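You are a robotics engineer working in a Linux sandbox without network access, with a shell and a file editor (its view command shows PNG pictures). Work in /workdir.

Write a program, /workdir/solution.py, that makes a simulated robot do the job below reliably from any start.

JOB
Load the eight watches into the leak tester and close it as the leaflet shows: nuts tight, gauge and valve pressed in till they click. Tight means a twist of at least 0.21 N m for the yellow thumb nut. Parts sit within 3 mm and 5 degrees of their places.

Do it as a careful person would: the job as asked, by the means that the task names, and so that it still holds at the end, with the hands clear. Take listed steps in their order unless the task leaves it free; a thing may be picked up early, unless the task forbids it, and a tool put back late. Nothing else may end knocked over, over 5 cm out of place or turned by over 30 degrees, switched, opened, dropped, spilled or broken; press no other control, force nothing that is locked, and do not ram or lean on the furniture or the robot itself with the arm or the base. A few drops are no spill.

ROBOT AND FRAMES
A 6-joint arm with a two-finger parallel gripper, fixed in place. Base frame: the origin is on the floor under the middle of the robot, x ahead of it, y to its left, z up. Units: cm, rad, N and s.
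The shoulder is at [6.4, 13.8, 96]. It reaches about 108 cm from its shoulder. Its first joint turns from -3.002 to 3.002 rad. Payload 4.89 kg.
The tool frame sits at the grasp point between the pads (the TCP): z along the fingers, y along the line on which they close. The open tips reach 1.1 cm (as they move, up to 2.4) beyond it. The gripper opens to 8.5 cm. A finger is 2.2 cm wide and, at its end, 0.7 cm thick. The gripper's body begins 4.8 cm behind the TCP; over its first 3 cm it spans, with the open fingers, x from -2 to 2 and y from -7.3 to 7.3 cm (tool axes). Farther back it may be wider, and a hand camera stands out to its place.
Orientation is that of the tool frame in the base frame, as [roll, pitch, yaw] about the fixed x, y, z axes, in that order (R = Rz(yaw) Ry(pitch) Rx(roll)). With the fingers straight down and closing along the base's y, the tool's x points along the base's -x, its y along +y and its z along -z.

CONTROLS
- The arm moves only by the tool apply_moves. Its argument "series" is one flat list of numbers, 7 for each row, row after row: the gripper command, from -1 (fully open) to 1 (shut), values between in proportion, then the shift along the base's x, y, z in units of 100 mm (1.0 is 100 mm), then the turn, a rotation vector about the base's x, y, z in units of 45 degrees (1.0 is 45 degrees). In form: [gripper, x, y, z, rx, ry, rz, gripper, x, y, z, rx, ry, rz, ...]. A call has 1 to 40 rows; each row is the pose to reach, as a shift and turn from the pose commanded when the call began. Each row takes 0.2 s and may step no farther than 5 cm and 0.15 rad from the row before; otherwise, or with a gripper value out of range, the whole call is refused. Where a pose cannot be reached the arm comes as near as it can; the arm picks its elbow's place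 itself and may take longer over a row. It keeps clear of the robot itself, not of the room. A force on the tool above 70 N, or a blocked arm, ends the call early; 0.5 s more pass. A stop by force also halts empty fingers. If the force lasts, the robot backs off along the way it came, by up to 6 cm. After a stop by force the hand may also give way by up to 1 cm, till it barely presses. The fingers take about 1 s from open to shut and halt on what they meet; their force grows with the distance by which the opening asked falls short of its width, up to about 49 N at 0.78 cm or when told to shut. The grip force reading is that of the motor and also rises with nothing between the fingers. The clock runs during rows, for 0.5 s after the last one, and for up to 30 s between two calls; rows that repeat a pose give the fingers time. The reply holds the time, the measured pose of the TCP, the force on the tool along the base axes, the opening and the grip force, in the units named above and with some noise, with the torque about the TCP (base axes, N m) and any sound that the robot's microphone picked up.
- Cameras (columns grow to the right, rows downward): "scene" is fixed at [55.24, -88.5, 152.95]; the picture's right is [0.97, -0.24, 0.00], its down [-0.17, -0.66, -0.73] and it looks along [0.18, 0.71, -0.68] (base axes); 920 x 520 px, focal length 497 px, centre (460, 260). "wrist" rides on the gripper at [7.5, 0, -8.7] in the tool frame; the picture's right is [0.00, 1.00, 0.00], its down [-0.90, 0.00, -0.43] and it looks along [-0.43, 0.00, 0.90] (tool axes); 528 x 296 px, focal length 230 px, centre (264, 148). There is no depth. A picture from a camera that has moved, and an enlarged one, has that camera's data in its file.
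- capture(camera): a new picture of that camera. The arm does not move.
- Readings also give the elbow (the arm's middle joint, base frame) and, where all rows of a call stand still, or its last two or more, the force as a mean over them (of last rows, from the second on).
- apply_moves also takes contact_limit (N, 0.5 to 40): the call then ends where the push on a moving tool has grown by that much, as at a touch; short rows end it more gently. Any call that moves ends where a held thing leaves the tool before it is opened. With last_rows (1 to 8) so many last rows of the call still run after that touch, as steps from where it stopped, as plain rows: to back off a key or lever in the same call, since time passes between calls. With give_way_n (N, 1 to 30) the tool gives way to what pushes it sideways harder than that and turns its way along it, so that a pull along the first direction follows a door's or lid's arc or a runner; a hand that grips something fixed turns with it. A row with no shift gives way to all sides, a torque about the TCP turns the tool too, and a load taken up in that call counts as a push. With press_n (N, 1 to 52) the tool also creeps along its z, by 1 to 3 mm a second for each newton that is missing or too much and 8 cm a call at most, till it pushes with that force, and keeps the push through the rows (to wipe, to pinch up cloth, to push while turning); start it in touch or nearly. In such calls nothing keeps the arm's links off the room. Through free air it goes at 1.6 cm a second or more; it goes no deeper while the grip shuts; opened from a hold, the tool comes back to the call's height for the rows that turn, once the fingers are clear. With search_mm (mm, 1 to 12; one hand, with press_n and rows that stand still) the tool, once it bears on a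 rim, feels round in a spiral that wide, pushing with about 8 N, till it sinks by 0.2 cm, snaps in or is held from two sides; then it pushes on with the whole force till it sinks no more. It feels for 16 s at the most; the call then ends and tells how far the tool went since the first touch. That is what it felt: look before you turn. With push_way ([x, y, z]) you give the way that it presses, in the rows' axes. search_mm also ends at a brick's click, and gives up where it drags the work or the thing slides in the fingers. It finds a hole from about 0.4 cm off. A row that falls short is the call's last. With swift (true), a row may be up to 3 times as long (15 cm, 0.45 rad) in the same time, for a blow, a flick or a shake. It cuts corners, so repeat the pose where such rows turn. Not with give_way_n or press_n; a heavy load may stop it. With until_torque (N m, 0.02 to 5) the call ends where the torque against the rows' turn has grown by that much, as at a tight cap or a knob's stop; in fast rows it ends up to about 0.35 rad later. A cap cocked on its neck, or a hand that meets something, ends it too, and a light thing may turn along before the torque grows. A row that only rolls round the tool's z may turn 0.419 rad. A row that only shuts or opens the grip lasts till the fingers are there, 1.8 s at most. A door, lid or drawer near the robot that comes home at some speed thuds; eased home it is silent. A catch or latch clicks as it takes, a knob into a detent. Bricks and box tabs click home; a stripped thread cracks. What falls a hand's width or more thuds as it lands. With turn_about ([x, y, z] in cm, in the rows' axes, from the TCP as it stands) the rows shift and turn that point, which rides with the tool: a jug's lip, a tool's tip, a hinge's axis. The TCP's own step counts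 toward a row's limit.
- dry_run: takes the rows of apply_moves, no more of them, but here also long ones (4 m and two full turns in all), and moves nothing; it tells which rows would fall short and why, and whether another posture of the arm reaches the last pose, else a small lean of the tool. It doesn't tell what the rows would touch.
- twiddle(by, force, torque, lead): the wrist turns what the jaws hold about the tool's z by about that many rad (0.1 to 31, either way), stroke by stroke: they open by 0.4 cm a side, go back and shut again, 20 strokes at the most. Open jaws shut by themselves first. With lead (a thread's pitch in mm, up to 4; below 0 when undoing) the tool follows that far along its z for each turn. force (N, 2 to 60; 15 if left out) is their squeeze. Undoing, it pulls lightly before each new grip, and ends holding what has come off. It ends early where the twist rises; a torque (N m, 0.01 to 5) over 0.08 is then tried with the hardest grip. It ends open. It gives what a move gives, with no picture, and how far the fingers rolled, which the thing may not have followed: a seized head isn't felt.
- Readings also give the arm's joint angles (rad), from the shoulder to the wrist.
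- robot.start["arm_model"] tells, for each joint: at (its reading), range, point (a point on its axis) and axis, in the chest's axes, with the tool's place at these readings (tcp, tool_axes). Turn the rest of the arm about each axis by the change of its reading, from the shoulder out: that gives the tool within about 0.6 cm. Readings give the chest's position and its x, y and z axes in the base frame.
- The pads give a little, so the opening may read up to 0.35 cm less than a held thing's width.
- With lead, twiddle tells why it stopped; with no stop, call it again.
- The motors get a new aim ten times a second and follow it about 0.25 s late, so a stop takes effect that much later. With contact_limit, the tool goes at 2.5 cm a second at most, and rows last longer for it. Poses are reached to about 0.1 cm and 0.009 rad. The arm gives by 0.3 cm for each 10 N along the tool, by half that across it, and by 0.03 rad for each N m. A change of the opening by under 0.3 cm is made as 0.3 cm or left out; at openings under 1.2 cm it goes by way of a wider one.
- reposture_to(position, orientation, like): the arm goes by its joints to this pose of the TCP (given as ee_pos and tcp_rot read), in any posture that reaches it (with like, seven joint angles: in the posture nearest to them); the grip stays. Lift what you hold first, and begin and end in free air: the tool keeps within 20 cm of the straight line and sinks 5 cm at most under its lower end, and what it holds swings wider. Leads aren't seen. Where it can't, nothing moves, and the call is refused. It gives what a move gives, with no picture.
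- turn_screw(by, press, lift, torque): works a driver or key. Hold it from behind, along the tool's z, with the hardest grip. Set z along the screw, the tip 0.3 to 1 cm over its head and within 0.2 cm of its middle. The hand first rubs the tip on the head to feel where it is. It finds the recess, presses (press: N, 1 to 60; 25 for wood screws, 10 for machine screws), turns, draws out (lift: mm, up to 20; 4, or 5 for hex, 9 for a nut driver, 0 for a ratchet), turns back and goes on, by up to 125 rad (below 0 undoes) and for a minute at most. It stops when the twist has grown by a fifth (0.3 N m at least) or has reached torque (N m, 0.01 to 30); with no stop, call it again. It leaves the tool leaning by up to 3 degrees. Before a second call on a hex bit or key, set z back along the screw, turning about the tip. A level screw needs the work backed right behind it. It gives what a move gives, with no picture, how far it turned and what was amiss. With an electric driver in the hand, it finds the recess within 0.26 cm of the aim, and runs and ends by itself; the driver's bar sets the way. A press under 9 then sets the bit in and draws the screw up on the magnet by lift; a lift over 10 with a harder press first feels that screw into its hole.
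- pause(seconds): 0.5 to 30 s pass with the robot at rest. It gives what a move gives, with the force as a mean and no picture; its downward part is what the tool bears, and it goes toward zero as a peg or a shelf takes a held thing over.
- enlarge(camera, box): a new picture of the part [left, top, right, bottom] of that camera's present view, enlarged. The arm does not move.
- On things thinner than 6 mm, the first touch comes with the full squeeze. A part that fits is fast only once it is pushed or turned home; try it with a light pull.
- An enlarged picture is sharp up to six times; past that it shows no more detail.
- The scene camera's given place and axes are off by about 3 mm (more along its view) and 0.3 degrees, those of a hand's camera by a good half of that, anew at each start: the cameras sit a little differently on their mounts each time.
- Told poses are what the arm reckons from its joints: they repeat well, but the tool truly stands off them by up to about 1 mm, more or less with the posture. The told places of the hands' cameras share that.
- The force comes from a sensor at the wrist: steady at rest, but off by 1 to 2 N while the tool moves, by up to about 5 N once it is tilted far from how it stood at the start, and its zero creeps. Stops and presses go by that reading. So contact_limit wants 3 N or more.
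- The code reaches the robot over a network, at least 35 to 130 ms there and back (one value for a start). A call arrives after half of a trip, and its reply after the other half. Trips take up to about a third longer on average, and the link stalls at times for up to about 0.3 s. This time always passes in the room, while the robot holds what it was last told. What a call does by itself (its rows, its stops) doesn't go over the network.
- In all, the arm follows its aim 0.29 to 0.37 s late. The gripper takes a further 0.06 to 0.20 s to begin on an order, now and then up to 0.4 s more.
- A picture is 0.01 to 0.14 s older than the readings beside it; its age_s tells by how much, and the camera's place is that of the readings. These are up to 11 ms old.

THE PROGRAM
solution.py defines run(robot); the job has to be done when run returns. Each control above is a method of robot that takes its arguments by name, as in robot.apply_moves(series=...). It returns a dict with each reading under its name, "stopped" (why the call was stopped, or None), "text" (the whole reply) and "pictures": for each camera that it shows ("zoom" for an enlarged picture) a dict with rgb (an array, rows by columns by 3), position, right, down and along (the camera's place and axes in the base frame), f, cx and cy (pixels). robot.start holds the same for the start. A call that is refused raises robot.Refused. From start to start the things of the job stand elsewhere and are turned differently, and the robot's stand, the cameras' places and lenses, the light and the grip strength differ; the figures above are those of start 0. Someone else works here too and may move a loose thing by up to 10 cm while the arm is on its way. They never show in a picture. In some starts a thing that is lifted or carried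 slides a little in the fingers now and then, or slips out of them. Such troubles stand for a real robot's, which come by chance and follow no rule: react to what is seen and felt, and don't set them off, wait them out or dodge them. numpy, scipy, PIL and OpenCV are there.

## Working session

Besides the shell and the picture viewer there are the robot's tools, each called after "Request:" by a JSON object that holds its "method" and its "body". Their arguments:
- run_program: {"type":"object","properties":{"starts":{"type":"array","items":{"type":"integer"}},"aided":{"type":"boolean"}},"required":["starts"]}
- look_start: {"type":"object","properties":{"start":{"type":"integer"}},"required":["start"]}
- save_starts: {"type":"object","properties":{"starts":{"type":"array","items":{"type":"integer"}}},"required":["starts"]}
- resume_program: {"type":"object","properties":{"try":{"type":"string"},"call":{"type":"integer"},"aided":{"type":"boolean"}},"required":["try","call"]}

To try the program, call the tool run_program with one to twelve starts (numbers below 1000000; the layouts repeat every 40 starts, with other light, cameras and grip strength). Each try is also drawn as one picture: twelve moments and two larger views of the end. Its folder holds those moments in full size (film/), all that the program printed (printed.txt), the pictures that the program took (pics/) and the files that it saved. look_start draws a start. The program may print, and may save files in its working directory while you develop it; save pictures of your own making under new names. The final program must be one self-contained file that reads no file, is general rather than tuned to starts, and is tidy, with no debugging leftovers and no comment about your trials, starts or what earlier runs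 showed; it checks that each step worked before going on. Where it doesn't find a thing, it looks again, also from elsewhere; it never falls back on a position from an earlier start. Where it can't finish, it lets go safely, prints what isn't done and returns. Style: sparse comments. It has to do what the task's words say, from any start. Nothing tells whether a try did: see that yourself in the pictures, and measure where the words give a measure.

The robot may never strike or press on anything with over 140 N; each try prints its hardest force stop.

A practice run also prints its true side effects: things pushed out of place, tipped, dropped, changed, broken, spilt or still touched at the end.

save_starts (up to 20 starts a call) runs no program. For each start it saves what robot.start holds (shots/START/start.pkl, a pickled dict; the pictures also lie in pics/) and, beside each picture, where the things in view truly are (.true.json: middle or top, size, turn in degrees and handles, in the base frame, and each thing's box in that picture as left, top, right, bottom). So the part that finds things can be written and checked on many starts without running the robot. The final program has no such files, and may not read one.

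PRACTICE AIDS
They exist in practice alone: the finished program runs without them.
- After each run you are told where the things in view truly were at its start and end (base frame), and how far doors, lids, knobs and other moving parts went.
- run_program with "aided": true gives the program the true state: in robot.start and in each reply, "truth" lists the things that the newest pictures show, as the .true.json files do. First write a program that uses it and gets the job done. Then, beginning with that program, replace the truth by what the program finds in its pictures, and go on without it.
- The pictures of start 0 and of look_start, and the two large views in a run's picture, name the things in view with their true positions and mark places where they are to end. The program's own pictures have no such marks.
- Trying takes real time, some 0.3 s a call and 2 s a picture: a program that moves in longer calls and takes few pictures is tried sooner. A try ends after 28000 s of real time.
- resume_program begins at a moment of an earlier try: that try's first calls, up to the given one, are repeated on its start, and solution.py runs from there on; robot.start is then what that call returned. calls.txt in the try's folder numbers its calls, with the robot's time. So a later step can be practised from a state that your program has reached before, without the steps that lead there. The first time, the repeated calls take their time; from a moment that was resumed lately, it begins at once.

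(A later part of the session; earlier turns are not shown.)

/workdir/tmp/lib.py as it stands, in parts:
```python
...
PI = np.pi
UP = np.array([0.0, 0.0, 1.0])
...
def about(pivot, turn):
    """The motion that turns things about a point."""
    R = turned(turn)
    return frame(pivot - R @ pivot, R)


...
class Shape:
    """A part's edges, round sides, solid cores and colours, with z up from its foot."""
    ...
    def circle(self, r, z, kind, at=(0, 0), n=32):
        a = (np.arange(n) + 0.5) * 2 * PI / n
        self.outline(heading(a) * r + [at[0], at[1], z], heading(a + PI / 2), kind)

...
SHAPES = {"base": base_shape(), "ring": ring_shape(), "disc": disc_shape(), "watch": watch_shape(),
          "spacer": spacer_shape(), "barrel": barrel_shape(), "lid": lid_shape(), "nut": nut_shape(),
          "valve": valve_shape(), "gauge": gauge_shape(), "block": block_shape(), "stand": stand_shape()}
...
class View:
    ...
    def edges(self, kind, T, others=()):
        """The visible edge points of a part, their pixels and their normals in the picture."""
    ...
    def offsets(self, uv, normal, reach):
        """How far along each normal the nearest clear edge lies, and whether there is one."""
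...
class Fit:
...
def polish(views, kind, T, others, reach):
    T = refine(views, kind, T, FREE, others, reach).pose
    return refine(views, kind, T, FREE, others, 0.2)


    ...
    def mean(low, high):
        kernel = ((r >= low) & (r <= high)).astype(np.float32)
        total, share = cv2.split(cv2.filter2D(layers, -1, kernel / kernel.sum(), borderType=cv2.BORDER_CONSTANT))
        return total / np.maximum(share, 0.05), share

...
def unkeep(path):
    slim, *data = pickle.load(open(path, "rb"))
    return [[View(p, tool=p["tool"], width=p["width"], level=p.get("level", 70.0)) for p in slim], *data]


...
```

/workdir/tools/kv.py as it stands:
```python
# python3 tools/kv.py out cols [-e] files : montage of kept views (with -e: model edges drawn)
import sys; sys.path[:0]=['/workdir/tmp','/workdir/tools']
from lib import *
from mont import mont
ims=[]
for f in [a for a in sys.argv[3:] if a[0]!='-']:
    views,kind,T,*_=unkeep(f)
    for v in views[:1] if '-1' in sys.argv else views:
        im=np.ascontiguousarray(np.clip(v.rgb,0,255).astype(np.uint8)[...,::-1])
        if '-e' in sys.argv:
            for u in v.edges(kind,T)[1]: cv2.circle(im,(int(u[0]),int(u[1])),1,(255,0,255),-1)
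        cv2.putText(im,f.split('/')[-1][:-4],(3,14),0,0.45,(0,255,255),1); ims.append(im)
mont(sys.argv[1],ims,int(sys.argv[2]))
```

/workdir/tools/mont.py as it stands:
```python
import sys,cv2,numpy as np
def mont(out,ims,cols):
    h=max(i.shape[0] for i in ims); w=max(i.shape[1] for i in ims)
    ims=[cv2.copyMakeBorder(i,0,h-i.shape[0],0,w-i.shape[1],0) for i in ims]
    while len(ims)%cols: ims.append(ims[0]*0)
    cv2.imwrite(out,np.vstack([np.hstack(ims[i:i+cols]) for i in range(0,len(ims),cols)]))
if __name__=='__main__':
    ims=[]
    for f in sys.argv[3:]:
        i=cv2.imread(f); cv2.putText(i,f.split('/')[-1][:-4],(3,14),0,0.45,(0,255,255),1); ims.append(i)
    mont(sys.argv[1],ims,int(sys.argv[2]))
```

Request:
{"method": "run_program", "body": {"starts": [54,40,42,44,47,50,55,56,58,81]}}

```text
start 54: the program ran to its end; ended at 1434 s after 484 calls; force stops 0; side effects: none; picture: runs/026_start54/film.png
truly, at the start (base frame, cm): red sealing ring middle [78.9, 41.0, 75.5], turned 5.0 degrees; clear pressure barrel middle [78.2, 16.5, 77.5], turned -116.0 degrees; blue pressure lid middle [80.9, -26.7, 75.7], turned 81.0 degrees; carousel disc middle [60.5, 37.6, 74.8], turned -96.0 degrees; orange spacer middle [58.9, -17.6, 74.6], turned 88.0 degrees; sealed grey watch middle [50.5, -27.8, 74.5], turned -73.0 degrees; sealed grey watch middle [71.9, -60.4, 74.5], turned 14.0 degrees; sealed grey watch middle [56.9, -47.2, 74.5], turned -2.0 degrees; sealed grey watch middle [53.5, -37.1, 74.5], turned -96.0 degrees; carousel disc middle [52.6, 19.7, 74.8], turned -88.0 degrees; orange spacer middle [51.7, 4.5, 74.6], turned 80.0 degrees; sealed grey watch middle [61.9, -30.8, 74.5], turned -107.0 degrees; sealed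 grey watch middle [51.3, -47.7, 74.5], turned -11.0 degrees; sealed grey watch middle [65.3, -23.6, 74.5], turned 139.0 degrees; sealed grey watch middle [66.5, -39.2, 74.5], turned -88.0 degrees; yellow thumb nut middle [72.5, -43.4, 74.9], turned 152.0 degrees
truly, at the end (base frame, cm): red sealing ring middle [71.0, -3.4, 75.8], turned -28.0 degrees; clear pressure barrel middle [71.0, -3.5, 79.6], turned -146.0 degrees; blue pressure lid middle [70.2, -4.8, 84.3], turned 150.0 degrees; carousel disc middle [71.0, -3.5, 77.6], turned -90.0 degrees; sealed grey watch middle [67.2, -3.6, 80.5], turned 179.0 degrees; sealed grey watch middle [71.0, -7.4, 80.5], turned -91.0 degrees; carousel disc middle [71.1, -3.6, 80.4], turned -91.0 degrees; sealed grey watch middle [71.0, -7.4, 77.8], turned -89.0 degrees; sealed grey watch middle [67.2, -3.5, 77.7], turned -180.0 degrees; yellow thumb nut middle [66.4, 4.5, 84.8], turned -154.0 degrees; yellow thumb nut middle [66.4, -11.5, 84.8], turned 90.0 degrees; yellow thumb nut middle [80.2, -3.5, 84.8], turned 131.0 degrees; pressure gauge middle [71.0, -3.4, 86.9], turned 93.0 degrees; red relief valve middle [61.3, -12.0, 77.9], turned 157.0 degrees; fitting holder middle [52.3, -8.9, 74.9], turned -93.0 degrees; leaflet middle [104.7, 1.5, 87.3], turned -91.0 degrees

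start 40: the program ran to its end; ended at 1535 s after 549 calls; force stops 0; side effects: none; picture: runs/026_start40/film.png
truly, at the start (base frame, cm): red sealing ring middle [96.0, 37.1, 75.5], turned -9.0 degrees; clear pressure barrel middle [94.7, 15.5, 77.5], turned 153.0 degrees; blue pressure lid middle [91.9, -37.6, 75.7], turned 172.0 degrees; carousel disc middle [73.4, 44.2, 74.8], turned -125.0 degrees; orange spacer middle [73.2, 15.7, 74.6], turned 2.0 degrees; sealed grey watch middle [84.3, -19.6, 74.5], turned 155.0 degrees; sealed grey watch middle [67.6, -18.9, 74.5], turned -157.0 degrees; sealed grey watch middle [66.9, -36.7, 74.5], turned -93.0 degrees; sealed grey watch middle [75.1, -26.3, 74.5], turned -25.0 degrees; carousel disc middle [72.8, 25.7, 74.8], turned 83.0 degrees; orange spacer middle [65.4, 14.0, 74.6], turned 60.0 degrees; sealed grey watch middle [75.5, -17.9, 74.5], turned -101.0 degrees; sealed grey watch middle [68.4, -46.1, 74.5], turned 172.0 degrees; sealed grey watch middle [68.1, -52.6, 74.5], turned 162.0 degrees; sealed grey watch middle [76.5, -40.8, 74.5], turned -72.0 degrees; yellow thumb nut middle [86.5, -58.1, 74.9], turned 74.0 degrees
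truly, at the end (base frame, cm): red sealing ring middle [86.0, -3.5, 75.8], turned 35.0 degrees; clear pressure barrel middle [86.0, -3.5, 79.6], turned 137.0 degrees; blue pressure lid middle [85.3, -4.8, 84.3], turned 150.0 degrees; carousel disc middle [86.0, -3.4, 80.4], turned 180.0 degrees; sealed grey watch middle [82.2, -3.6, 77.7], turned 180.0 degrees; carousel disc middle [86.1, -3.5, 77.6], turned 90.0 degrees; sealed grey watch middle [86.0, 0.3, 77.7], turned 90.0 degrees; sealed grey watch middle [86.0, 0.5, 80.5], turned 90.0 degrees; sealed grey watch middle [82.2, -3.4, 80.5], turned 180.0 degrees; yellow thumb nut middle [81.4, -11.5, 84.8], turned 58.0 degrees; yellow thumb nut middle [95.2, -3.5, 84.8], turned -74.0 degrees; yellow thumb nut middle [81.4, 4.5, 84.8], turned -155.0 degrees; pressure gauge middle [86.0, -3.5, 86.9], turned 165.0 degrees; red relief valve middle [76.2, -12.0, 77.9], turned 149.0 degrees; fitting holder middle [68.7, -8.9, 74.9], turned -91.0 degrees; leaflet middle [118.3, -1.4, 87.3], turned -90.0 degrees

start 42: the program ran to its end; ended at 1488 s after 553 calls; force stops 0; side effects: none; picture: runs/026_start42/film.png
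truly, at the start (base frame, cm): red sealing ring middle [76.9, 48.9, 75.5], turned -4.0 degrees; clear pressure barrel middle [81.0, 28.2, 77.5], turned 169.0 degrees; blue pressure lid middle [80.1, -23.0, 75.7], turned -104.0 degrees; carousel disc middle [58.9, 52.2, 74.8], turned 164.0 degrees; orange spacer middle [57.5, 11.2, 74.6], turned -33.0 degrees; sealed grey watch middle [58.1, -10.6, 74.5], turned -132.0 degrees; sealed grey watch middle [55.0, -17.1, 74.5], turned -22.0 degrees; sealed grey watch middle [53.7, -27.9, 74.5], turned -12.0 degrees; sealed grey watch middle [80.6, -39.8, 74.5], turned 136.0 degrees; carousel disc middle [58.6, 28.8, 74.8], turned -140.0 degrees; orange spacer middle [50.1, 9.4, 74.6], turned 110.0 degrees; sealed grey watch middle [61.0, -16.4, 74.5], turned 89.0 degrees; sealed grey watch middle [54.1, -43.5, 74.5], turned -166.0 degrees; sealed grey watch middle [62.5, -23.5, 74.5], turned -89.0 degrees; sealed grey watch middle [61.6, -35.2, 74.5], turned -111.0 degrees; yellow thumb nut middle [49.4, -17.5, 74.9], turned 3.0 degrees
truly, at the end (base frame, cm): red sealing ring middle [71.0, 6.6, 75.8], turned -33.0 degrees; clear pressure barrel middle [71.0, 6.6, 79.6], turned 145.0 degrees; blue pressure lid middle [72.6, 6.5, 84.3], turned -90.0 degrees; carousel disc middle [71.0, 6.5, 77.6], turned 90.0 degrees; sealed grey watch middle [71.1, 2.6, 80.5], turned -90.0 degrees; sealed grey watch middle [67.1, 6.5, 77.7], turned 180.0 degrees; carousel disc middle [71.0, 6.5, 80.4], turned -179.0 degrees; sealed grey watch middle [71.0, 2.7, 77.7], turned -90.0 degrees; yellow thumb nut middle [66.4, 14.5, 84.8], turned 20.0 degrees; yellow thumb nut middle [80.2, 6.5, 84.8], turned 155.0 degrees; yellow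 thumb nut middle [66.4, -1.5, 84.8], turned 93.0 degrees; pressure gauge middle [71.0, 6.5, 86.9], turned 135.0 degrees; red relief valve middle [61.2, -2.0, 77.9], turned 174.0 degrees; fitting holder middle [52.5, 0.5, 74.9], turned -90.0 degrees; leaflet middle [102.5, 12.8, 87.3], turned -87.0 degrees

start 44: the program ran to its end; ended at 1567 s after 566 calls; force stops 0; side effects: none; picture: runs/026_start44/film.png
truly, at the start (base frame, cm): red sealing ring middle [84.6, 39.5, 75.5], turned 24.0 degrees; clear pressure barrel middle [78.6, 19.5, 77.5], turned -1.0 degrees; blue pressure lid middle [82.8, -26.3, 75.7], turned -106.0 degrees; carousel disc middle [63.5, 40.4, 74.8], turned -92.0 degrees; orange spacer middle [61.8, 4.6, 74.6], turned -45.0 degrees; sealed grey watch middle [58.4, -39.4, 74.5], turned 113.0 degrees; sealed grey watch middle [70.8, -45.9, 74.5], turned 83.0 degrees; sealed grey watch middle [58.0, -29.9, 74.5], turned -96.0 degrees; sealed grey watch middle [67.5, -55.9, 74.5], turned 75.0 degrees; carousel disc middle [60.4, 17.9, 74.8], turned -132.0 degrees; orange spacer middle [55.2, 3.2, 74.6], turned -28.0 degrees; sealed grey watch middle [66.3, -19.0, 74.5], turned -104.0 degrees; sealed grey watch middle [87.1, -45.3, 74.5], turned -144.0 degrees; sealed grey watch middle [67.1, -30.2, 74.5], turned -86.0 degrees; sealed grey watch middle [67.4, -36.1, 74.5], turned -117.0 degrees; yellow thumb nut middle [57.4, -49.0, 74.9], turned -167.0 degrees
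truly, at the end (base frame, cm): red sealing ring middle [76.1, -3.5, 75.8], turned -22.0 degrees; clear pressure barrel middle [76.0, -3.5, 79.6], turned -27.0 degrees; blue pressure lid middle [77.6, -3.5, 84.3], turned -90.0 degrees; carousel disc middle [76.1, -3.5, 77.6], turned -90.0 degrees; carousel disc middle [76.0, -3.5, 80.4], turned 180.0 degrees; yellow thumb nut middle [71.4, -11.5, 84.8], turned -143.0 degrees; yellow thumb nut middle [85.2, -3.5, 84.8], turned -35.0 degrees; yellow thumb nut middle [71.4, 4.5, 84.8], turned 151.0 degrees; pressure gauge middle [76.0, -3.5, 86.9], turned -34.0 degrees; red relief valve middle [66.2, -12.0, 77.9], turned -122.0 degrees; fitting holder middle [57.5, -9.5, 74.9], turned -90.0 degrees; leaflet middle [108.1, 0.0, 87.3], turned -87.0 degrees

start 47: the program ran to its end; ended at 1520 s after 565 calls; force stops 0; side effects: none; picture: runs/026_start47/film.png
truly, at the start (base frame, cm): red sealing ring middle [84.9, 36.0, 75.5], turned -14.0 degrees; clear pressure barrel middle [83.7, 11.2, 77.5], turned 60.0 degrees; blue pressure lid middle [87.7, -37.4, 75.7], turned -86.0 degrees; carousel disc middle [61.0, 34.0, 74.8], turned -81.0 degrees; orange spacer middle [57.3, 1.8, 74.6], turned -100.0 degrees; sealed grey watch middle [62.3, -50.5, 74.5], turned 146.0 degrees; sealed grey watch middle [82.4, -52.1, 74.5], turned -139.0 degrees; sealed grey watch middle [56.6, -31.8, 74.5], turned 167.0 degrees; sealed grey watch middle [73.4, -45.2, 74.5], turned -171.0 degrees; carousel disc middle [62.9, 15.2, 74.8], turned -103.0 degrees; orange spacer middle [60.2, -3.9, 74.6], turned 104.0 degrees; sealed grey watch middle [61.8, -23.5, 74.5], turned -93.0 degrees; sealed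 grey watch middle [64.1, -38.6, 74.5], turned 133.0 degrees; sealed grey watch middle [73.1, -24.6, 74.5], turned -69.0 degrees; sealed grey watch middle [71.5, -39.0, 74.5], turned -76.0 degrees; yellow thumb nut middle [69.6, -60.6, 74.9], turned -170.0 degrees
truly, at the end (base frame, cm): red sealing ring middle [76.0, -8.3, 75.8], turned -38.0 degrees; clear pressure barrel middle [76.0, -8.5, 79.6], turned 47.0 degrees; blue pressure lid middle [77.5, -8.5, 84.3], turned -90.0 degrees; carousel disc middle [76.0, -8.5, 77.6], turned -90.0 degrees; carousel disc middle [76.0, -8.4, 80.4], turned -89.0 degrees; yellow thumb nut middle [71.4, -0.5, 84.8], turned -134.0 degrees; yellow thumb nut middle [71.4, -16.5, 84.8], turned -64.0 degrees; yellow thumb nut middle [85.2, -8.5, 84.8], turned -9.0 degrees; pressure gauge middle [76.0, -8.5, 86.9], turned -166.0 degrees; red relief valve middle [66.2, -17.0, 77.9], turned 142.0 degrees; fitting holder middle [57.5, -14.5, 74.9], turned -90.0 degrees; leaflet middle [108.5, -2.3, 87.3], turned -97.0 degrees

start 50: the program ran to its end; ended at 1209 s after 581 calls; force stops 0; side effects: none; picture: runs/026_start50/film.png
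truly, at the start (base frame, cm): red sealing ring middle [86.5, 33.7, 75.5], turned 15.0 degrees; clear pressure barrel middle [88.3, 11.3, 77.5], turned -100.0 degrees; blue pressure lid middle [81.1, -38.9, 75.7], turned 172.0 degrees; carousel disc middle [62.7, 40.1, 74.8], turned 134.0 degrees; orange spacer middle [57.8, 3.6, 74.6], turned 163.0 degrees; sealed grey watch middle [81.4, -23.5, 74.5], turned 114.0 degrees; sealed grey watch middle [57.1, -24.1, 74.5], turned -126.0 degrees; sealed grey watch middle [54.9, -39.1, 74.5], turned -81.0 degrees; sealed grey watch middle [53.5, -45.2, 74.5], turned 61.0 degrees; carousel disc middle [63.4, 16.8, 74.8], turned -91.0 degrees; orange spacer middle [55.4, -2.5, 74.6], turned 6.0 degrees; sealed grey watch middle [64.4, -25.3, 74.5], turned -82.0 degrees; sealed grey watch middle [54.4, -52.2, 74.5], turned -49.0 degrees; sealed grey watch middle [62.2, -38.5, 74.5], turned -170.0 degrees; sealed grey watch middle [62.9, -44.9, 74.5], turned -87.0 degrees; yellow thumb nut middle [69.8, -56.4, 74.9], turned 33.0 degrees
truly, at the end (base frame, cm): 
Stopped: the nut could not be fitted. Not done: nuts, valve, gauge.

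start 55: the program ran to its end; ended at 1517 s after 553 calls; force stops 0; side effects: none; picture: runs/026_start55/film.png
truly, at the start (base frame, cm): red sealing ring middle [73.7, 30.5, 75.5], turned -2.0 degrees; clear pressure barrel middle [74.8, 9.1, 77.5], turned -5.0 degrees; blue pressure lid middle [78.4, -36.9, 75.7], turned 7.0 degrees; carousel disc middle [56.2, 24.8, 74.8], turned -86.0 degrees; orange spacer middle [63.5, -0.8, 74.6], turned -72.0 degrees; sealed grey watch middle [54.2, -5.2, 74.5], turned -49.0 degrees; sealed grey watch middle [77.6, -53.8, 74.5], turned -169.0 degrees; sealed grey watch middle [66.7, -51.9, 74.5], turned -95.0 degrees; sealed grey watch middle [50.5, -39.5, 74.5], turned 42.0 degrees; carousel disc middle [53.1, 9.5, 74.8], turned 177.0 degrees; orange spacer middle [47.4, -17.7, 74.6], turned -62.0 degrees; sealed grey watch middle [61.6, -31.7, 74.5], turned -14.0 degrees; sealed grey watch middle [58.3, -38.6, 74.5], turned -80.0 degrees; sealed grey watch middle [63.1, -59.5, 74.5], turned -1.0 degrees; sealed grey watch middle [56.1, -49.3, 74.5], turned -92.0 degrees; yellow thumb nut middle [50.3, -53.3, 74.9], turned -155.0 degrees
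truly, at the end (base frame, cm): red sealing ring middle [71.1, -13.4, 75.8], turned -32.0 degrees; clear pressure barrel middle [71.0, -13.5, 79.6], turned -21.0 degrees; blue pressure lid middle [70.2, -12.2, 84.3], turned 29.0 degrees; carousel disc middle [71.0, -13.5, 77.6], turned -90.0 degrees; sealed grey watch middle [67.1, -13.5, 77.7], turned 180.0 degrees; carousel disc middle [71.0, -13.4, 80.4], turned 179.0 degrees; yellow thumb nut middle [66.4, -21.5, 84.8], turned -131.0 degrees; yellow thumb nut middle [80.2, -13.5, 84.8], turned 32.0 degrees; yellow thumb nut middle [66.4, -5.5, 84.8], turned 58.0 degrees; pressure gauge middle [71.0, -13.5, 86.9], turned -115.0 degrees; red relief valve middle [61.2, -22.0, 77.9], turned 148.0 degrees; fitting holder middle [52.5, -19.5, 74.9], turned -90.0 degrees; leaflet middle [101.4, -1.9, 87.3], turned -95.0 degrees

start 56: the program ran to its end; ended at 1418 s after 499 calls; force stops 0; side effects: none; picture: runs/026_start56/film.png
truly, at the start (base frame, cm): red sealing ring middle [87.7, 37.1, 75.5], turned -1.0 degrees; clear pressure barrel middle [83.6, 17.4, 77.5], turned -113.0 degrees; blue pressure lid middle [82.9, -30.7, 75.7], turned -56.0 degrees; carousel disc middle [63.6, 39.3, 74.8], turned -73.0 degrees; orange spacer middle [62.7, -10.1, 74.6], turned -1.0 degrees; sealed grey watch middle [55.7, -18.9, 74.5], turned -82.0 degrees; sealed grey watch middle [54.9, -26.8, 74.5], turned 154.0 degrees; sealed grey watch middle [55.4, -38.3, 74.5], turned 57.0 degrees; sealed grey watch middle [71.4, -54.0, 74.5], turned 26.0 degrees; carousel disc middle [61.5, 18.3, 74.8], turned -100.0 degrees; orange spacer middle [55.3, 2.1, 74.6], turned 171.0 degrees; sealed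 grey watch middle [62.2, -20.1, 74.5], turned -93.0 degrees; sealed grey watch middle [54.1, -47.3, 74.5], turned -80.0 degrees; sealed grey watch middle [65.7, -33.9, 74.5], turned -68.0 degrees; sealed grey watch middle [65.9, -43.8, 74.5], turned -102.0 degrees; yellow thumb nut middle [77.6, -47.7, 74.9], turned -167.0 degrees
truly, at the end (base frame, cm): red sealing ring middle [76.0, -3.5, 75.8], turned -30.0 degrees; clear pressure barrel middle [76.0, -3.5, 79.6], turned -137.0 degrees; blue pressure lid middle [77.5, -3.5, 84.3], turned -90.0 degrees; carousel disc middle [76.0, -3.5, 77.6], turned -90.0 degrees; sealed grey watch middle [76.1, -7.4, 77.8], turned -90.0 degrees; carousel disc middle [76.0, -3.5, 80.4], turned -89.0 degrees; sealed grey watch middle [72.2, -3.6, 80.5], turned -179.0 degrees; sealed grey watch middle [72.1, -3.5, 77.7], turned 180.0 degrees; yellow thumb nut middle [71.4, -11.5, 84.8], turned 169.0 degrees; yellow thumb nut middle [85.2, -3.5, 84.8], turned -129.0 degrees; yellow thumb nut middle [71.4, 4.5, 84.8], turned 52.0 degrees; pressure gauge middle [75.9, -3.5, 86.9], turned 158.0 degrees; red relief valve middle [66.2, -12.0, 77.9], turned 165.0 degrees; fitting holder middle [57.5, -9.5, 74.9], turned -90.0 degrees; leaflet middle [110.6, -3.6, 87.3], turned -90.0 degrees

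start 58: the program ran to its end; ended at 1379 s after 524 calls; force stops 0; side effects: none; picture: runs/026_start58/film.png
truly, at the start (base frame, cm): red sealing ring middle [83.1, 30.0, 75.5], turned -29.0 degrees; clear pressure barrel middle [86.7, 7.1, 77.5], turned -95.0 degrees; blue pressure lid middle [83.2, -47.1, 75.7], turned 3.0 degrees; carousel disc middle [62.7, 27.1, 74.8], turned -90.0 degrees; orange spacer middle [60.5, -8.3, 74.6], turned 68.0 degrees; sealed grey watch middle [55.9, -33.3, 74.5], turned 148.0 degrees; sealed grey watch middle [78.9, -70.7, 74.5], turned 128.0 degrees; sealed grey watch middle [58.9, -58.0, 74.5], turned -86.0 degrees; sealed grey watch middle [57.2, -50.5, 74.5], turned -98.0 degrees; carousel disc middle [58.9, 11.1, 74.8], turned -166.0 degrees; orange spacer middle [71.1, -29.3, 74.6], turned -173.0 degrees; sealed grey watch middle [83.9, -30.3, 74.5], turned 159.0 degrees; sealed grey watch middle [76.1, -31.6, 74.5], turned 10.0 degrees; sealed grey watch middle [68.4, -44.0, 74.5], turned -71.0 degrees; sealed grey watch middle [67.5, -53.2, 74.5], turned -82.0 degrees; yellow thumb nut middle [55.6, -69.1, 74.9], turned -38.0 degrees
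truly, at the end (base frame, cm): red sealing ring middle [76.0, -13.5, 75.8], turned -60.0 degrees; clear pressure barrel middle [76.0, -13.5, 79.6], turned -111.0 degrees; blue pressure lid middle [75.2, -12.2, 84.3], turned 30.0 degrees; carousel disc middle [76.0, -13.5, 77.6], turned -90.0 degrees; sealed grey watch middle [72.1, -13.5, 77.7], turned 180.0 degrees; sealed grey watch middle [76.0, -9.6, 80.5], turned 91.0 degrees; sealed grey watch middle [76.0, -9.6, 77.7], turned 90.0 degrees; carousel disc middle [76.1, -13.5, 80.4], turned -179.0 degrees; sealed grey watch middle [72.2, -13.5, 80.5], turned -179.0 degrees; yellow thumb nut middle [71.4, -5.5, 84.8], turned -17.0 degrees; yellow thumb nut middle [85.2, -13.5, 84.8], turned -148.0 degrees; yellow thumb nut middle [71.4, -21.5, 84.8], turned 122.0 degrees; pressure gauge middle [76.0, -13.5, 86.9], turned 11.0 degrees; red relief valve middle [66.2, -22.0, 77.9], turned 150.0 degrees; fitting holder middle [57.5, -19.5, 74.9], turned -90.0 degrees; leaflet middle [107.6, -16.5, 87.3], turned -89.0 degrees

start 81: the program ran to its end; ended at 1554 s after 547 calls; force stops 0; side effects: none; picture: runs/026_start81/film.png
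truly, at the start (base frame, cm): red sealing ring middle [91.2, 28.4, 75.5], turned 10.0 degrees; clear pressure barrel middle [98.4, 8.4, 77.5], turned -96.0 degrees; blue pressure lid middle [94.8, -52.0, 75.7], turned -83.0 degrees; carousel disc middle [70.6, 28.4, 74.8], turned 8.0 degrees; orange spacer middle [82.6, 4.5, 74.6], turned -83.0 degrees; sealed grey watch middle [72.7, -29.8, 74.5], turned -94.0 degrees; sealed grey watch middle [68.3, -39.1, 74.5], turned -115.0 degrees; sealed grey watch middle [65.0, -56.8, 74.5], turned 76.0 degrees; sealed grey watch middle [66.5, -47.5, 74.5], turned 91.0 degrees; carousel disc middle [71.2, 9.0, 74.8], turned 158.0 degrees; orange spacer middle [68.8, -6.4, 74.6], turned 84.0 degrees; sealed grey watch middle [77.2, -57.1, 74.5], turned 155.0 degrees; sealed grey watch middle [74.4, -36.6, 74.5], turned -88.0 degrees; sealed grey watch middle [75.9, -68.8, 74.5], turned -70.0 degrees; sealed grey watch middle [77.4, -49.9, 74.5], turned -71.0 degrees; yellow thumb nut middle [75.8, -42.9, 74.9], turned -61.0 degrees
truly, at the end (base frame, cm): red sealing ring middle [86.1, -13.4, 75.8], turned -17.0 degrees; clear pressure barrel middle [86.0, -13.5, 79.6], turned -160.0 degrees; blue pressure lid middle [87.6, -13.6, 84.3], turned -90.0 degrees; carousel disc middle [86.1, -13.5, 77.6], turned 0.0 degrees; sealed grey watch middle [86.1, -9.5, 80.5], turned 89.0 degrees; sealed grey watch middle [86.1, -9.6, 77.7], turned 90.0 degrees; carousel disc middle [86.0, -13.4, 80.4], turned 179.0 degrees; yellow thumb nut middle [95.2, -13.5, 84.8], turned -7.0 degrees; yellow thumb nut middle [81.4, -5.5, 84.8], turned -54.0 degrees; yellow thumb nut middle [81.4, -21.5, 84.8], turned -88.0 degrees; pressure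 gauge middle [86.0, -13.5, 86.9], turned -142.0 degrees; red relief valve middle [76.2, -22.0, 77.9], turned 152.0 degrees; fitting holder middle [67.5, -19.5, 74.9], turned -90.0 degrees; leaflet middle [121.5, -13.5, 87.3], turned -90.0 degrees
```

```bash
cd /workdir; grep -v "^  move" runs/026_start50/log.txt | sed -n '/===== lid/,$p' | cut -c1-210 | head -90
```

```text
===== lid call 327 time 614.8 cpu 41

plan lid[81.24 -37.35 73.96 y22.4 t0.0] s0.99 c1.00 n209 final tool [81.24 -37.34 77.82 y172.4 t180.0] cost 0.43 0.8 goal [75.93 -8.47 82.57 y0.0 t0.0]
close lid[81.27 -37.38 73.96 y22.4 t0.1] s0.90 c1.00 n237 was [81.24 -37.35 73.96 y22.4 t0.0]
closed 3.01 51.1
gripped lid[81.24 -37.33 73.97 y22.4 t0.1] s0.93 c1.00 n200 free [0.00 -0.00 0.01 y0.0 t0.1] in tool [0.01 -0.01 -0.01 y0.1 t0.2]
in hand lid[75.96 -8.46 85.65 y0.0 t0.1] s0.80 c1.00 n200 same 0.78 of 0.93 change [-0.00 -0.00 0.01 y-0.0 t0.1] 
lowered [0.02 -0.06 -0.00 y0.0 t0.1] [-0.4, 0.4, -2.6]
placed lid[75.93 -8.53 82.58 y0.1 t0.1] s0.81 c1.00 n204 [-0.00 -0.06 0.01 y0.1 t0.1]

===== nuts call 353 time 649.1 cpu 44

plan nut[69.72 -56.40 73.98 y32.9 t0.0] s0.94 c1.00 n102 final tool [69.72 -56.39 76.89 y135.8 t180.0] cost 0.41 0.8 goal [85.13 -8.47 84.63 y51.4 t0.0]
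close nut[69.74 -56.38 74.00 y32.9 t0.1] s0.93 c1.00 n105 was [69.72 -56.40 73.98 y32.9 t0.0]
closed 2.94 17.1
gripped nut[69.72 -56.35 74.00 y32.9 t0.1] s0.98 c1.00 n101 free [-0.00 0.01 0.01 y-0.0 t0.1] in tool [0.02 -0.01 0.02 y0.1 t0.1]
in hand nut[85.14 -8.41 86.77 y51.3 t0.3] s0.95 c1.00 n101 same 0.96 of 0.98 change [0.00 -0.01 -0.01 y-0.0 t0.1] 
lowered [-0.00 -0.03 -0.02 y-0.0 t0.1] [0.0, 0.9, 0.8]
twiddle [85.12, -8.47, 87.23] 17.0 None fingers rolled: 17.0 | strokes: 7
twiddle [85.13, -8.45, 87.03] 16.005 None fingers rolled: 16.005 | strokes: 6
placed nut[85.15 -8.49 83.93 y54.3 t0.4] s0.98 c1.00 n103 [-0.00 -0.03 -0.04 y2.8 t0.4]

plan nut[66.21 -63.47 73.97 y-4.8 t0.0] s0.93 c1.00 n105 final tool [66.21 -63.47 76.89 y123.7 t180.0] cost 0.41 0.8 goal [71.33 -0.50 84.63 y51.4 t0.0]
close nut[66.24 -63.45 73.99 y-5.0 t0.1] s0.97 c1.00 n100 was [66.23 -63.48 73.98 y-5.0 t0.0]
closed 2.94 18.8
gripped nut[66.27 -63.44 73.99 y-5.2 t0.1] s0.98 c1.00 n92 free [0.00 0.00 0.00 y-0.0 t0.0] in tool [-0.01 -0.01 -0.05 y0.5 t0.1]
SLIPPED nut [66.51 -60.32 78.98 y-3.6 t0.1] 836.1 2.56 0.0 
SEARCH nut 1
changes []

plan nut[62.84 -66.19 73.96 y10.6 t0.0] s0.77 c1.00 n100 final tool [62.84 -66.19 76.88 y113.5 t180.0] cost 0.41 0.8 goal [71.33 -0.50 84.63 y77.1 t0.0]
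close nut[62.85 -66.12 73.95 y10.7 t0.2] s0.41 c1.00 n105 was [62.84 -66.19 73.96 y10.6 t0.0]
forget nut[62.84 -66.19 73.96 y10.6 t0.0] s0.77 c1.00 n100
DOUBT nut[62.84 -66.19 73.96 y10.6 t0.0] s0.77 c1.00 n100

plan nut[62.85 -66.19 73.96 y10.5 t0.0] s0.79 c1.00 n100 final tool [62.85 -66.19 76.88 y113.3 t180.0] cost 0.41 0.8 goal [71.33 -0.50 84.63 y77.1 t0.0]
close nut[62.86 -66.12 73.95 y10.5 t0.2] s0.40 c1.00 n105 was [62.85 -66.19 73.96 y10.5 t0.0]
forget nut[62.85 -66.19 73.96 y10.5 t0.0] s0.79 c1.00 n100
DOUBT nut[62.85 -66.19 73.96 y10.5 t0.0] s0.79 c1.00 n100
INSPECT [ 62.8 -66.2  74.9] 1 nut[62.93 -66.33 73.44 y10.4 t0.1] s0.74 c1.00 n311 TRUTH []

plan nut[62.93 -66.33 73.44 y10.4 t0.1] s0.74 c1.00 n311 final tool [62.93 -66.33 76.36 y87.5 t179.9] cost 0.43 0.8 goal [71.33 -0.50 84.63 y102.9 t0.0]
close nut[62.96 -66.31 73.41 y10.4 t0.1] s0.85 c1.00 n100 was [62.93 -66.33 73.44 y10.4 t0.1]
closed 2.82 18.7
gripped nut[62.93 -66.28 73.39 y13.6 t0.1] s0.79 c0.88 n90 free [-0.00 -0.01 -0.01 y0.0 t0.0] in tool [0.05 -0.00 0.08 y-3.1 t0.2]
SLIPPED nut [65.78 -44.13 79.07 y39.4 t0.1] 909.8 2.5 0.0 
SEARCH nut 1
changes []

plan nut[65.00 -48.67 73.96 y35.9 t0.0] s0.78 c1.00 n100 final tool [65.00 -48.67 76.88 y138.7 t180.0] cost 0.41 0.8 goal [71.33 -0.50 84.63 y77.1 t0.0]
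close nut[64.94 -48.46 73.95 y35.7 t0.1] s0.44 c1.00 n105 was [65.00 -48.67 73.96 y35.9 t0.0]
forget nut[65.00 -48.67 73.96 y35.9 t0.0] s0.78 c1.00 n100
DOUBT nut[65.00 -48.67 73.96 y35.9 t0.0] s0.78 c1.00 n100

plan nut[65.04 -48.62 73.96 y35.7 t0.0] s0.82 c1.00 n105 final tool [65.04 -48.62 76.88 y138.6 t180.0] cost 0.41 0.8 goal [71.33 -0.50 84.63 y77.1 t0.0]
close nut[65.01 -48.58 73.95 y35.8 t0.2] s0.41 c1.00 n105 was [65.04 -48.62 73.96 y35.7 t0.0]
forget nut[65.04 -48.62 73.96 y35.7 t0.0] s0.82 c1.00 n105
DOUBT nut[65.04 -48.62 73.96 y35.7 t0.0] s0.82 c1.00 n105
INSPECT [ 65.  -48.6  74.9] 1 nut[65.17 -48.74 73.44 y35.7 t0.2] s0.83 c1.00 n314 TRUTH []

plan nut[65.17 -48.74 73.44 y35.7 t0.2] s0.83 c1.00 n314 RELAY tool [65.18 -48.73 76.38 y127.6 t179.8] cost 1.85 0.8 goal [66.00 -48.00 73.97 y35.7 t0.0]
close nut[65.19 -48.75 73.42 y35.8 t0.2] s0.86 c1.00 n103 was [65.17 -48.74 73.44 y35.7 t0.2]
closed 3.04 18.0
gripped nut[65.19 -48.76 73.39 y35.7 t0.2] s0.82 c1.00 n101 free [0.00 -0.01 -0.01 y-0.0 t0.0] in tool [0.03 -0.01 0.02 y-0.1 t0.1]
in hand nut[66.02 -48.05 87.26 y35.8 t0.3] s0.83 c0.93 n101 same 0.83 of 0.82 change [-0.00 -0.01 -0.01 y0.0 t0.1] 
lowered [0.04 -0.00 -0.54 y-0.0 t0.3] [-0.4, 0.7, 0.8]

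plan nut[66.00 -48.00 73.97 y35.7 t0.0] s0.00 c0.00 n0 final tool [66.00 -48.00 76.88 y138.6 t180.0] cost 0.41 0.8 goal [71.33 -0.50 84.63 y77.1 t0.0]
close nut[65.78 -47.76 73.94 y-12.1 t0.0] s0.45 c1.00 n105 was [65.88 -47.86 73.96 y35.9 t0.0]
forget nut[65.88 -47.86 73.96 y35.9 t0.0] s0.00 c0.00 n0
DOUBT nut[65.88 -47.86 73.96 y35.9 t0.0] s0.00 c0.00 n0

plan nut[65.87 -47.87 73.96 y35.9 t0.0] s0.80 c1.00 n104 final tool [65.87 -47.87 76.88 y113.0 t180.0] cost 0.42 0.8 goal [71.33 -0.50 84.63 y102.9 t0.0]
close nut[65.86 -47.68 73.93 y35.8 t0.2] s0.48 c1.00 n100 was [65.87 -47.87 73.96 y35.9 t0.0]
forget nut[65.87 -47.87 73.96 y35.9 t0.0] s0.80 c1.00 n104
DOUBT nut[65.87 -47.87 73.96 y35.9 t0.0] s0.80 c1.00 n104
INSPECT [ 65.9 -47.9  74.9] 1 nut[66.01 -47.98 73.44 y35.8 t0.3] s0.83 c1.00 n314 TRUTH []

plan nut[66.01 -47.98 73.44 y35.8 t0.3] s0.83 c1.00 n314 RELAY tool [66.01 -47.99 76.39 y163.4 t179.7] cost 1.87 0.8 goal [66.00 -48.00 73.97 y35.8 t0.0]
close nut[66.01 -47.97 73.40 y36.0 t0.3] s0.86 c1.00 n100 was [66.01 -47.98 73.44 y35.8 t0.3]
closed 2.91 15.8
gripped nut[66.03 -48.02 73.39 y36.3 t0.3] s0.74 c0.93 n90 free [0.00 -0.01 -0.01 y-0.0 t0.1] in tool [-0.03 -0.01 0.05 y-0.5 t0.2]
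in hand nut[66.03 -47.99 87.27 y35.8 t0.2] s0.77 c0.87 n90 same 0.77 of 0.74 change [0.01 -0.00 -0.01 y0.1 t0.1] 
lowered [-0.03 0.01 -0.57 y-0.0 t0.3] [0.2, 0.8, 1.2]

plan nut[66.00 -48.00 73.97 y35.8 t0.0] s0.00 c0.00 n0 final tool [66.00 -48.00 76.88 y138.7 t180.0] cost 0.41 0.8 goal [71.33 -0.50 84.63 y77.1 t0.0]
close nut[65.65 -47.79 73.96 y87.5 t0.1] s0.45 c1.00 n105 was [65.79 -47.88 73.96 y35.7 t0.0]
forget nut[65.79 -47.88 73.96 y35.7 t0.0] s0.00 c0.00 n0
DOUBT nut[65.79 -47.88 73.96 y35.7 t0.0] s0.00 c0.00 n0
```

View /workdir/runs/026_start50/film.png

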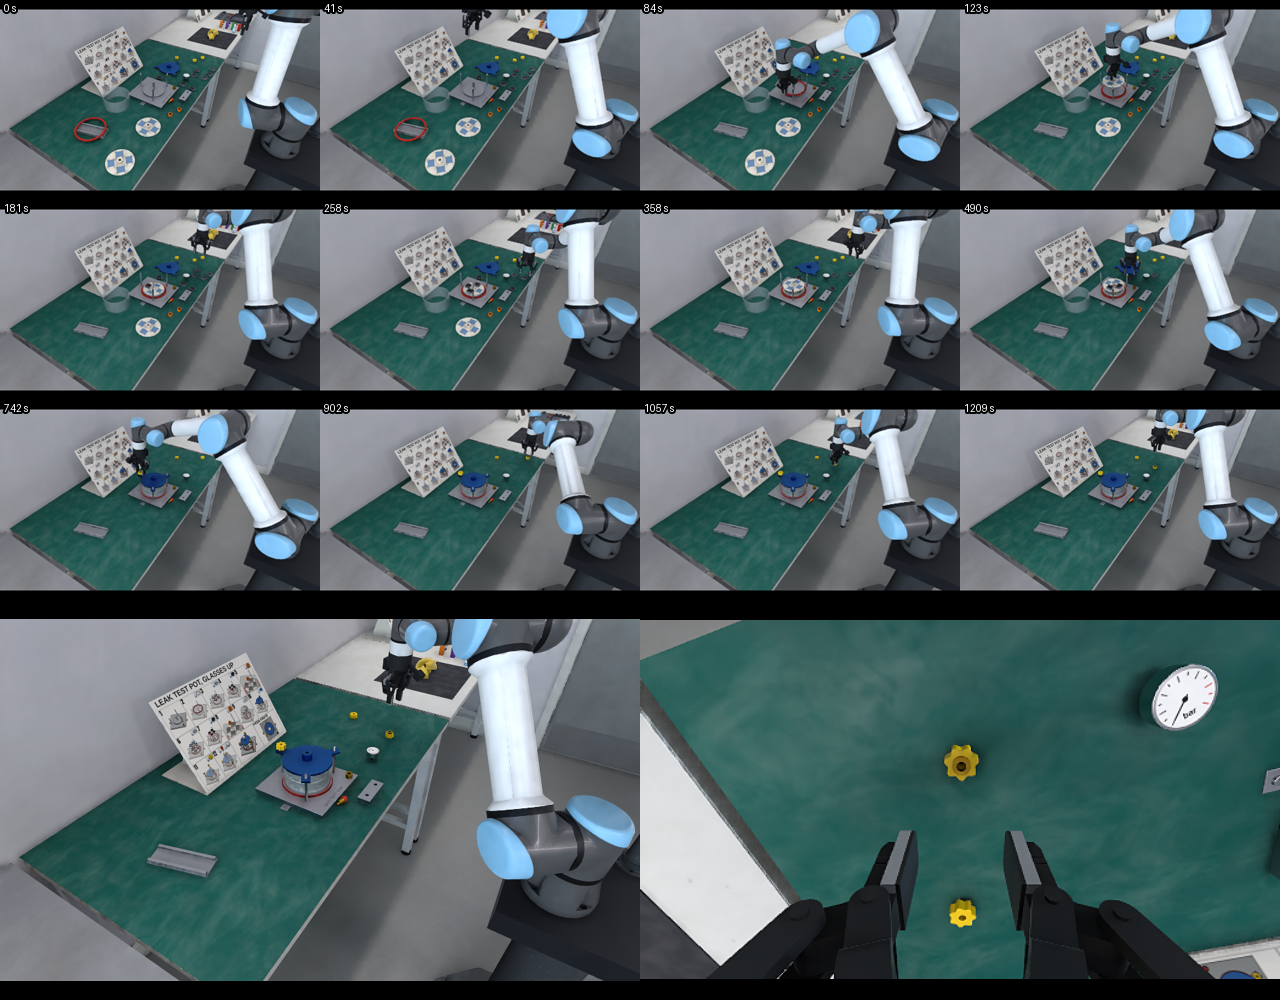

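```bash
cd /workdir && ls runs/026_start50/ | grep -E "inspect|close_nut" | tr '\n' ' '; f=$(ls runs/026_start50/k*inspect_nut.pkl | head -2); g=$(ls runs/026_start50/k*close_nut.pkl | sed -n '3p;5p'); python3 tools/kv.py tmp/a.png 4 -e $f $g; cat tmp/t3.py
```

```text
k060_inspect_watch.pkl k094_close_nut.pkl k099_close_nut.pkl k104_close_nut.pkl k107_close_nut.pkl k108_inspect_nut.pkl k110_close_nut.pkl k115_close_nut.pkl k118_close_nut.pkl k119_inspect_nut.pkl k121_close_nut.pkl k125_close_nut.pkl k128_close_nut.pkl k129_inspect_nut.pkl k131_close_nut.pkl k135_close_nut.pkl k138_close_nut.pkl k139_inspect_nut.pkl k141_close_nut.pkl k145_close_nut.pkl k148_close_nut.pkl k149_inspect_nut.pkl k151_close_nut.pkl import sys,glob,time; sys.path[:0]=['/workdir/tmp','/workdir/tools']
from lib import *
for f in sys.argv[1:]:
    views,kind,T,mids,others=unkeep(f); t=time.time(); fits=[]
    for m in mids:
        if not any(x.merit>0.8 for x in fits): fits+=locate(views,kind,m,others)
    print(f,'was',judge(views,kind,T,others),'\n     ',max(fits,key=lambda x:x.evidence),round(time.time()-t,1))
```

View /workdir/tmp/a.png

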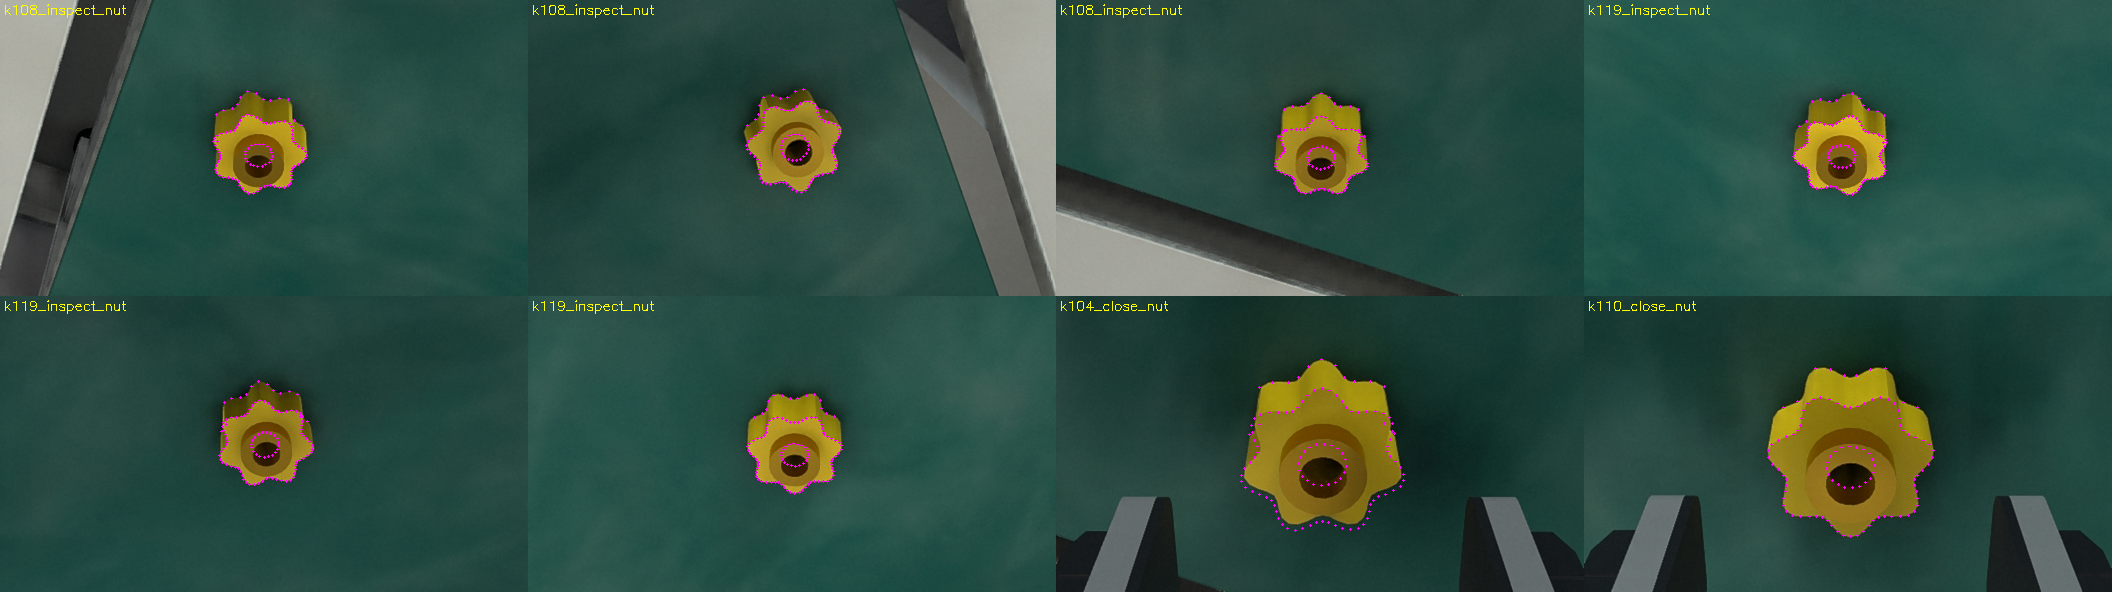

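```bash
cd /workdir && cat > tmp/t12.py <<'EOF'
import sys,glob,time; sys.path[:0]=['/workdir/tmp','/workdir/tools']
import lib
from lib import *
views,kind,T,mids,others=unkeep('runs/026_start50/k119_inspect_nut.pkl')
views+=unkeep('runs/026_start50/k121_close_nut.pkl')[0]
F=T@about(UP*1.21,[PI,0,0])
fit=polish(views,'nut',F,[],0.2); print(fit)
for name,kindc,r0,z0 in (('rim','bottom',0.8,0.0),('hole','under',0.43,0.0),('foot','foot',0.8,0.55)):
    res=[]
    for r in np.arange(r0-0.15,r0+0.16,0.01):
        for z in np.arange(z0-0.1,z0+0.11,0.02):
            s=Shape(1.5,1.88); s.circle(r,z,kindc,n=40); SHAPES['t']=s
            sc=0
            for v in views:
                P,uv,n=v.edges('t',fit.pose)
                if len(P):
                    g,f=v.offsets(uv,n,2.0); sc+=(f*np.exp(-g**2/0.8)).mean()
            res.append((round(sc,2),round(r,2),round(z,2)))
    print(name,sorted(res)[-3:])
EOF
python3 tmp/t12.py
```

```text
nut[65.18 -48.74 75.87 y35.8 t179.8] s0.73 c1.00 n408
rim [(np.float64(2.76), np.float64(0.79), np.float64(-0.02)), (np.float64(2.99), np.float64(0.8), np.float64(-0.04)), (np.float64(3.0), np.float64(0.8), np.float64(-0.02))]
hole [(np.float64(3.15), np.float64(0.42), np.float64(-0.02)), (np.float64(3.21), np.float64(0.42), np.float64(-0.04)), (np.float64(3.26), np.float64(0.43), np.float64(-0.04))]
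foot [(np.float64(3.32), np.float64(0.79), np.float64(0.59)), (np.float64(3.36), np.float64(0.8), np.float64(0.55)), (np.float64(3.39), np.float64(0.79), np.float64(0.57))]
```

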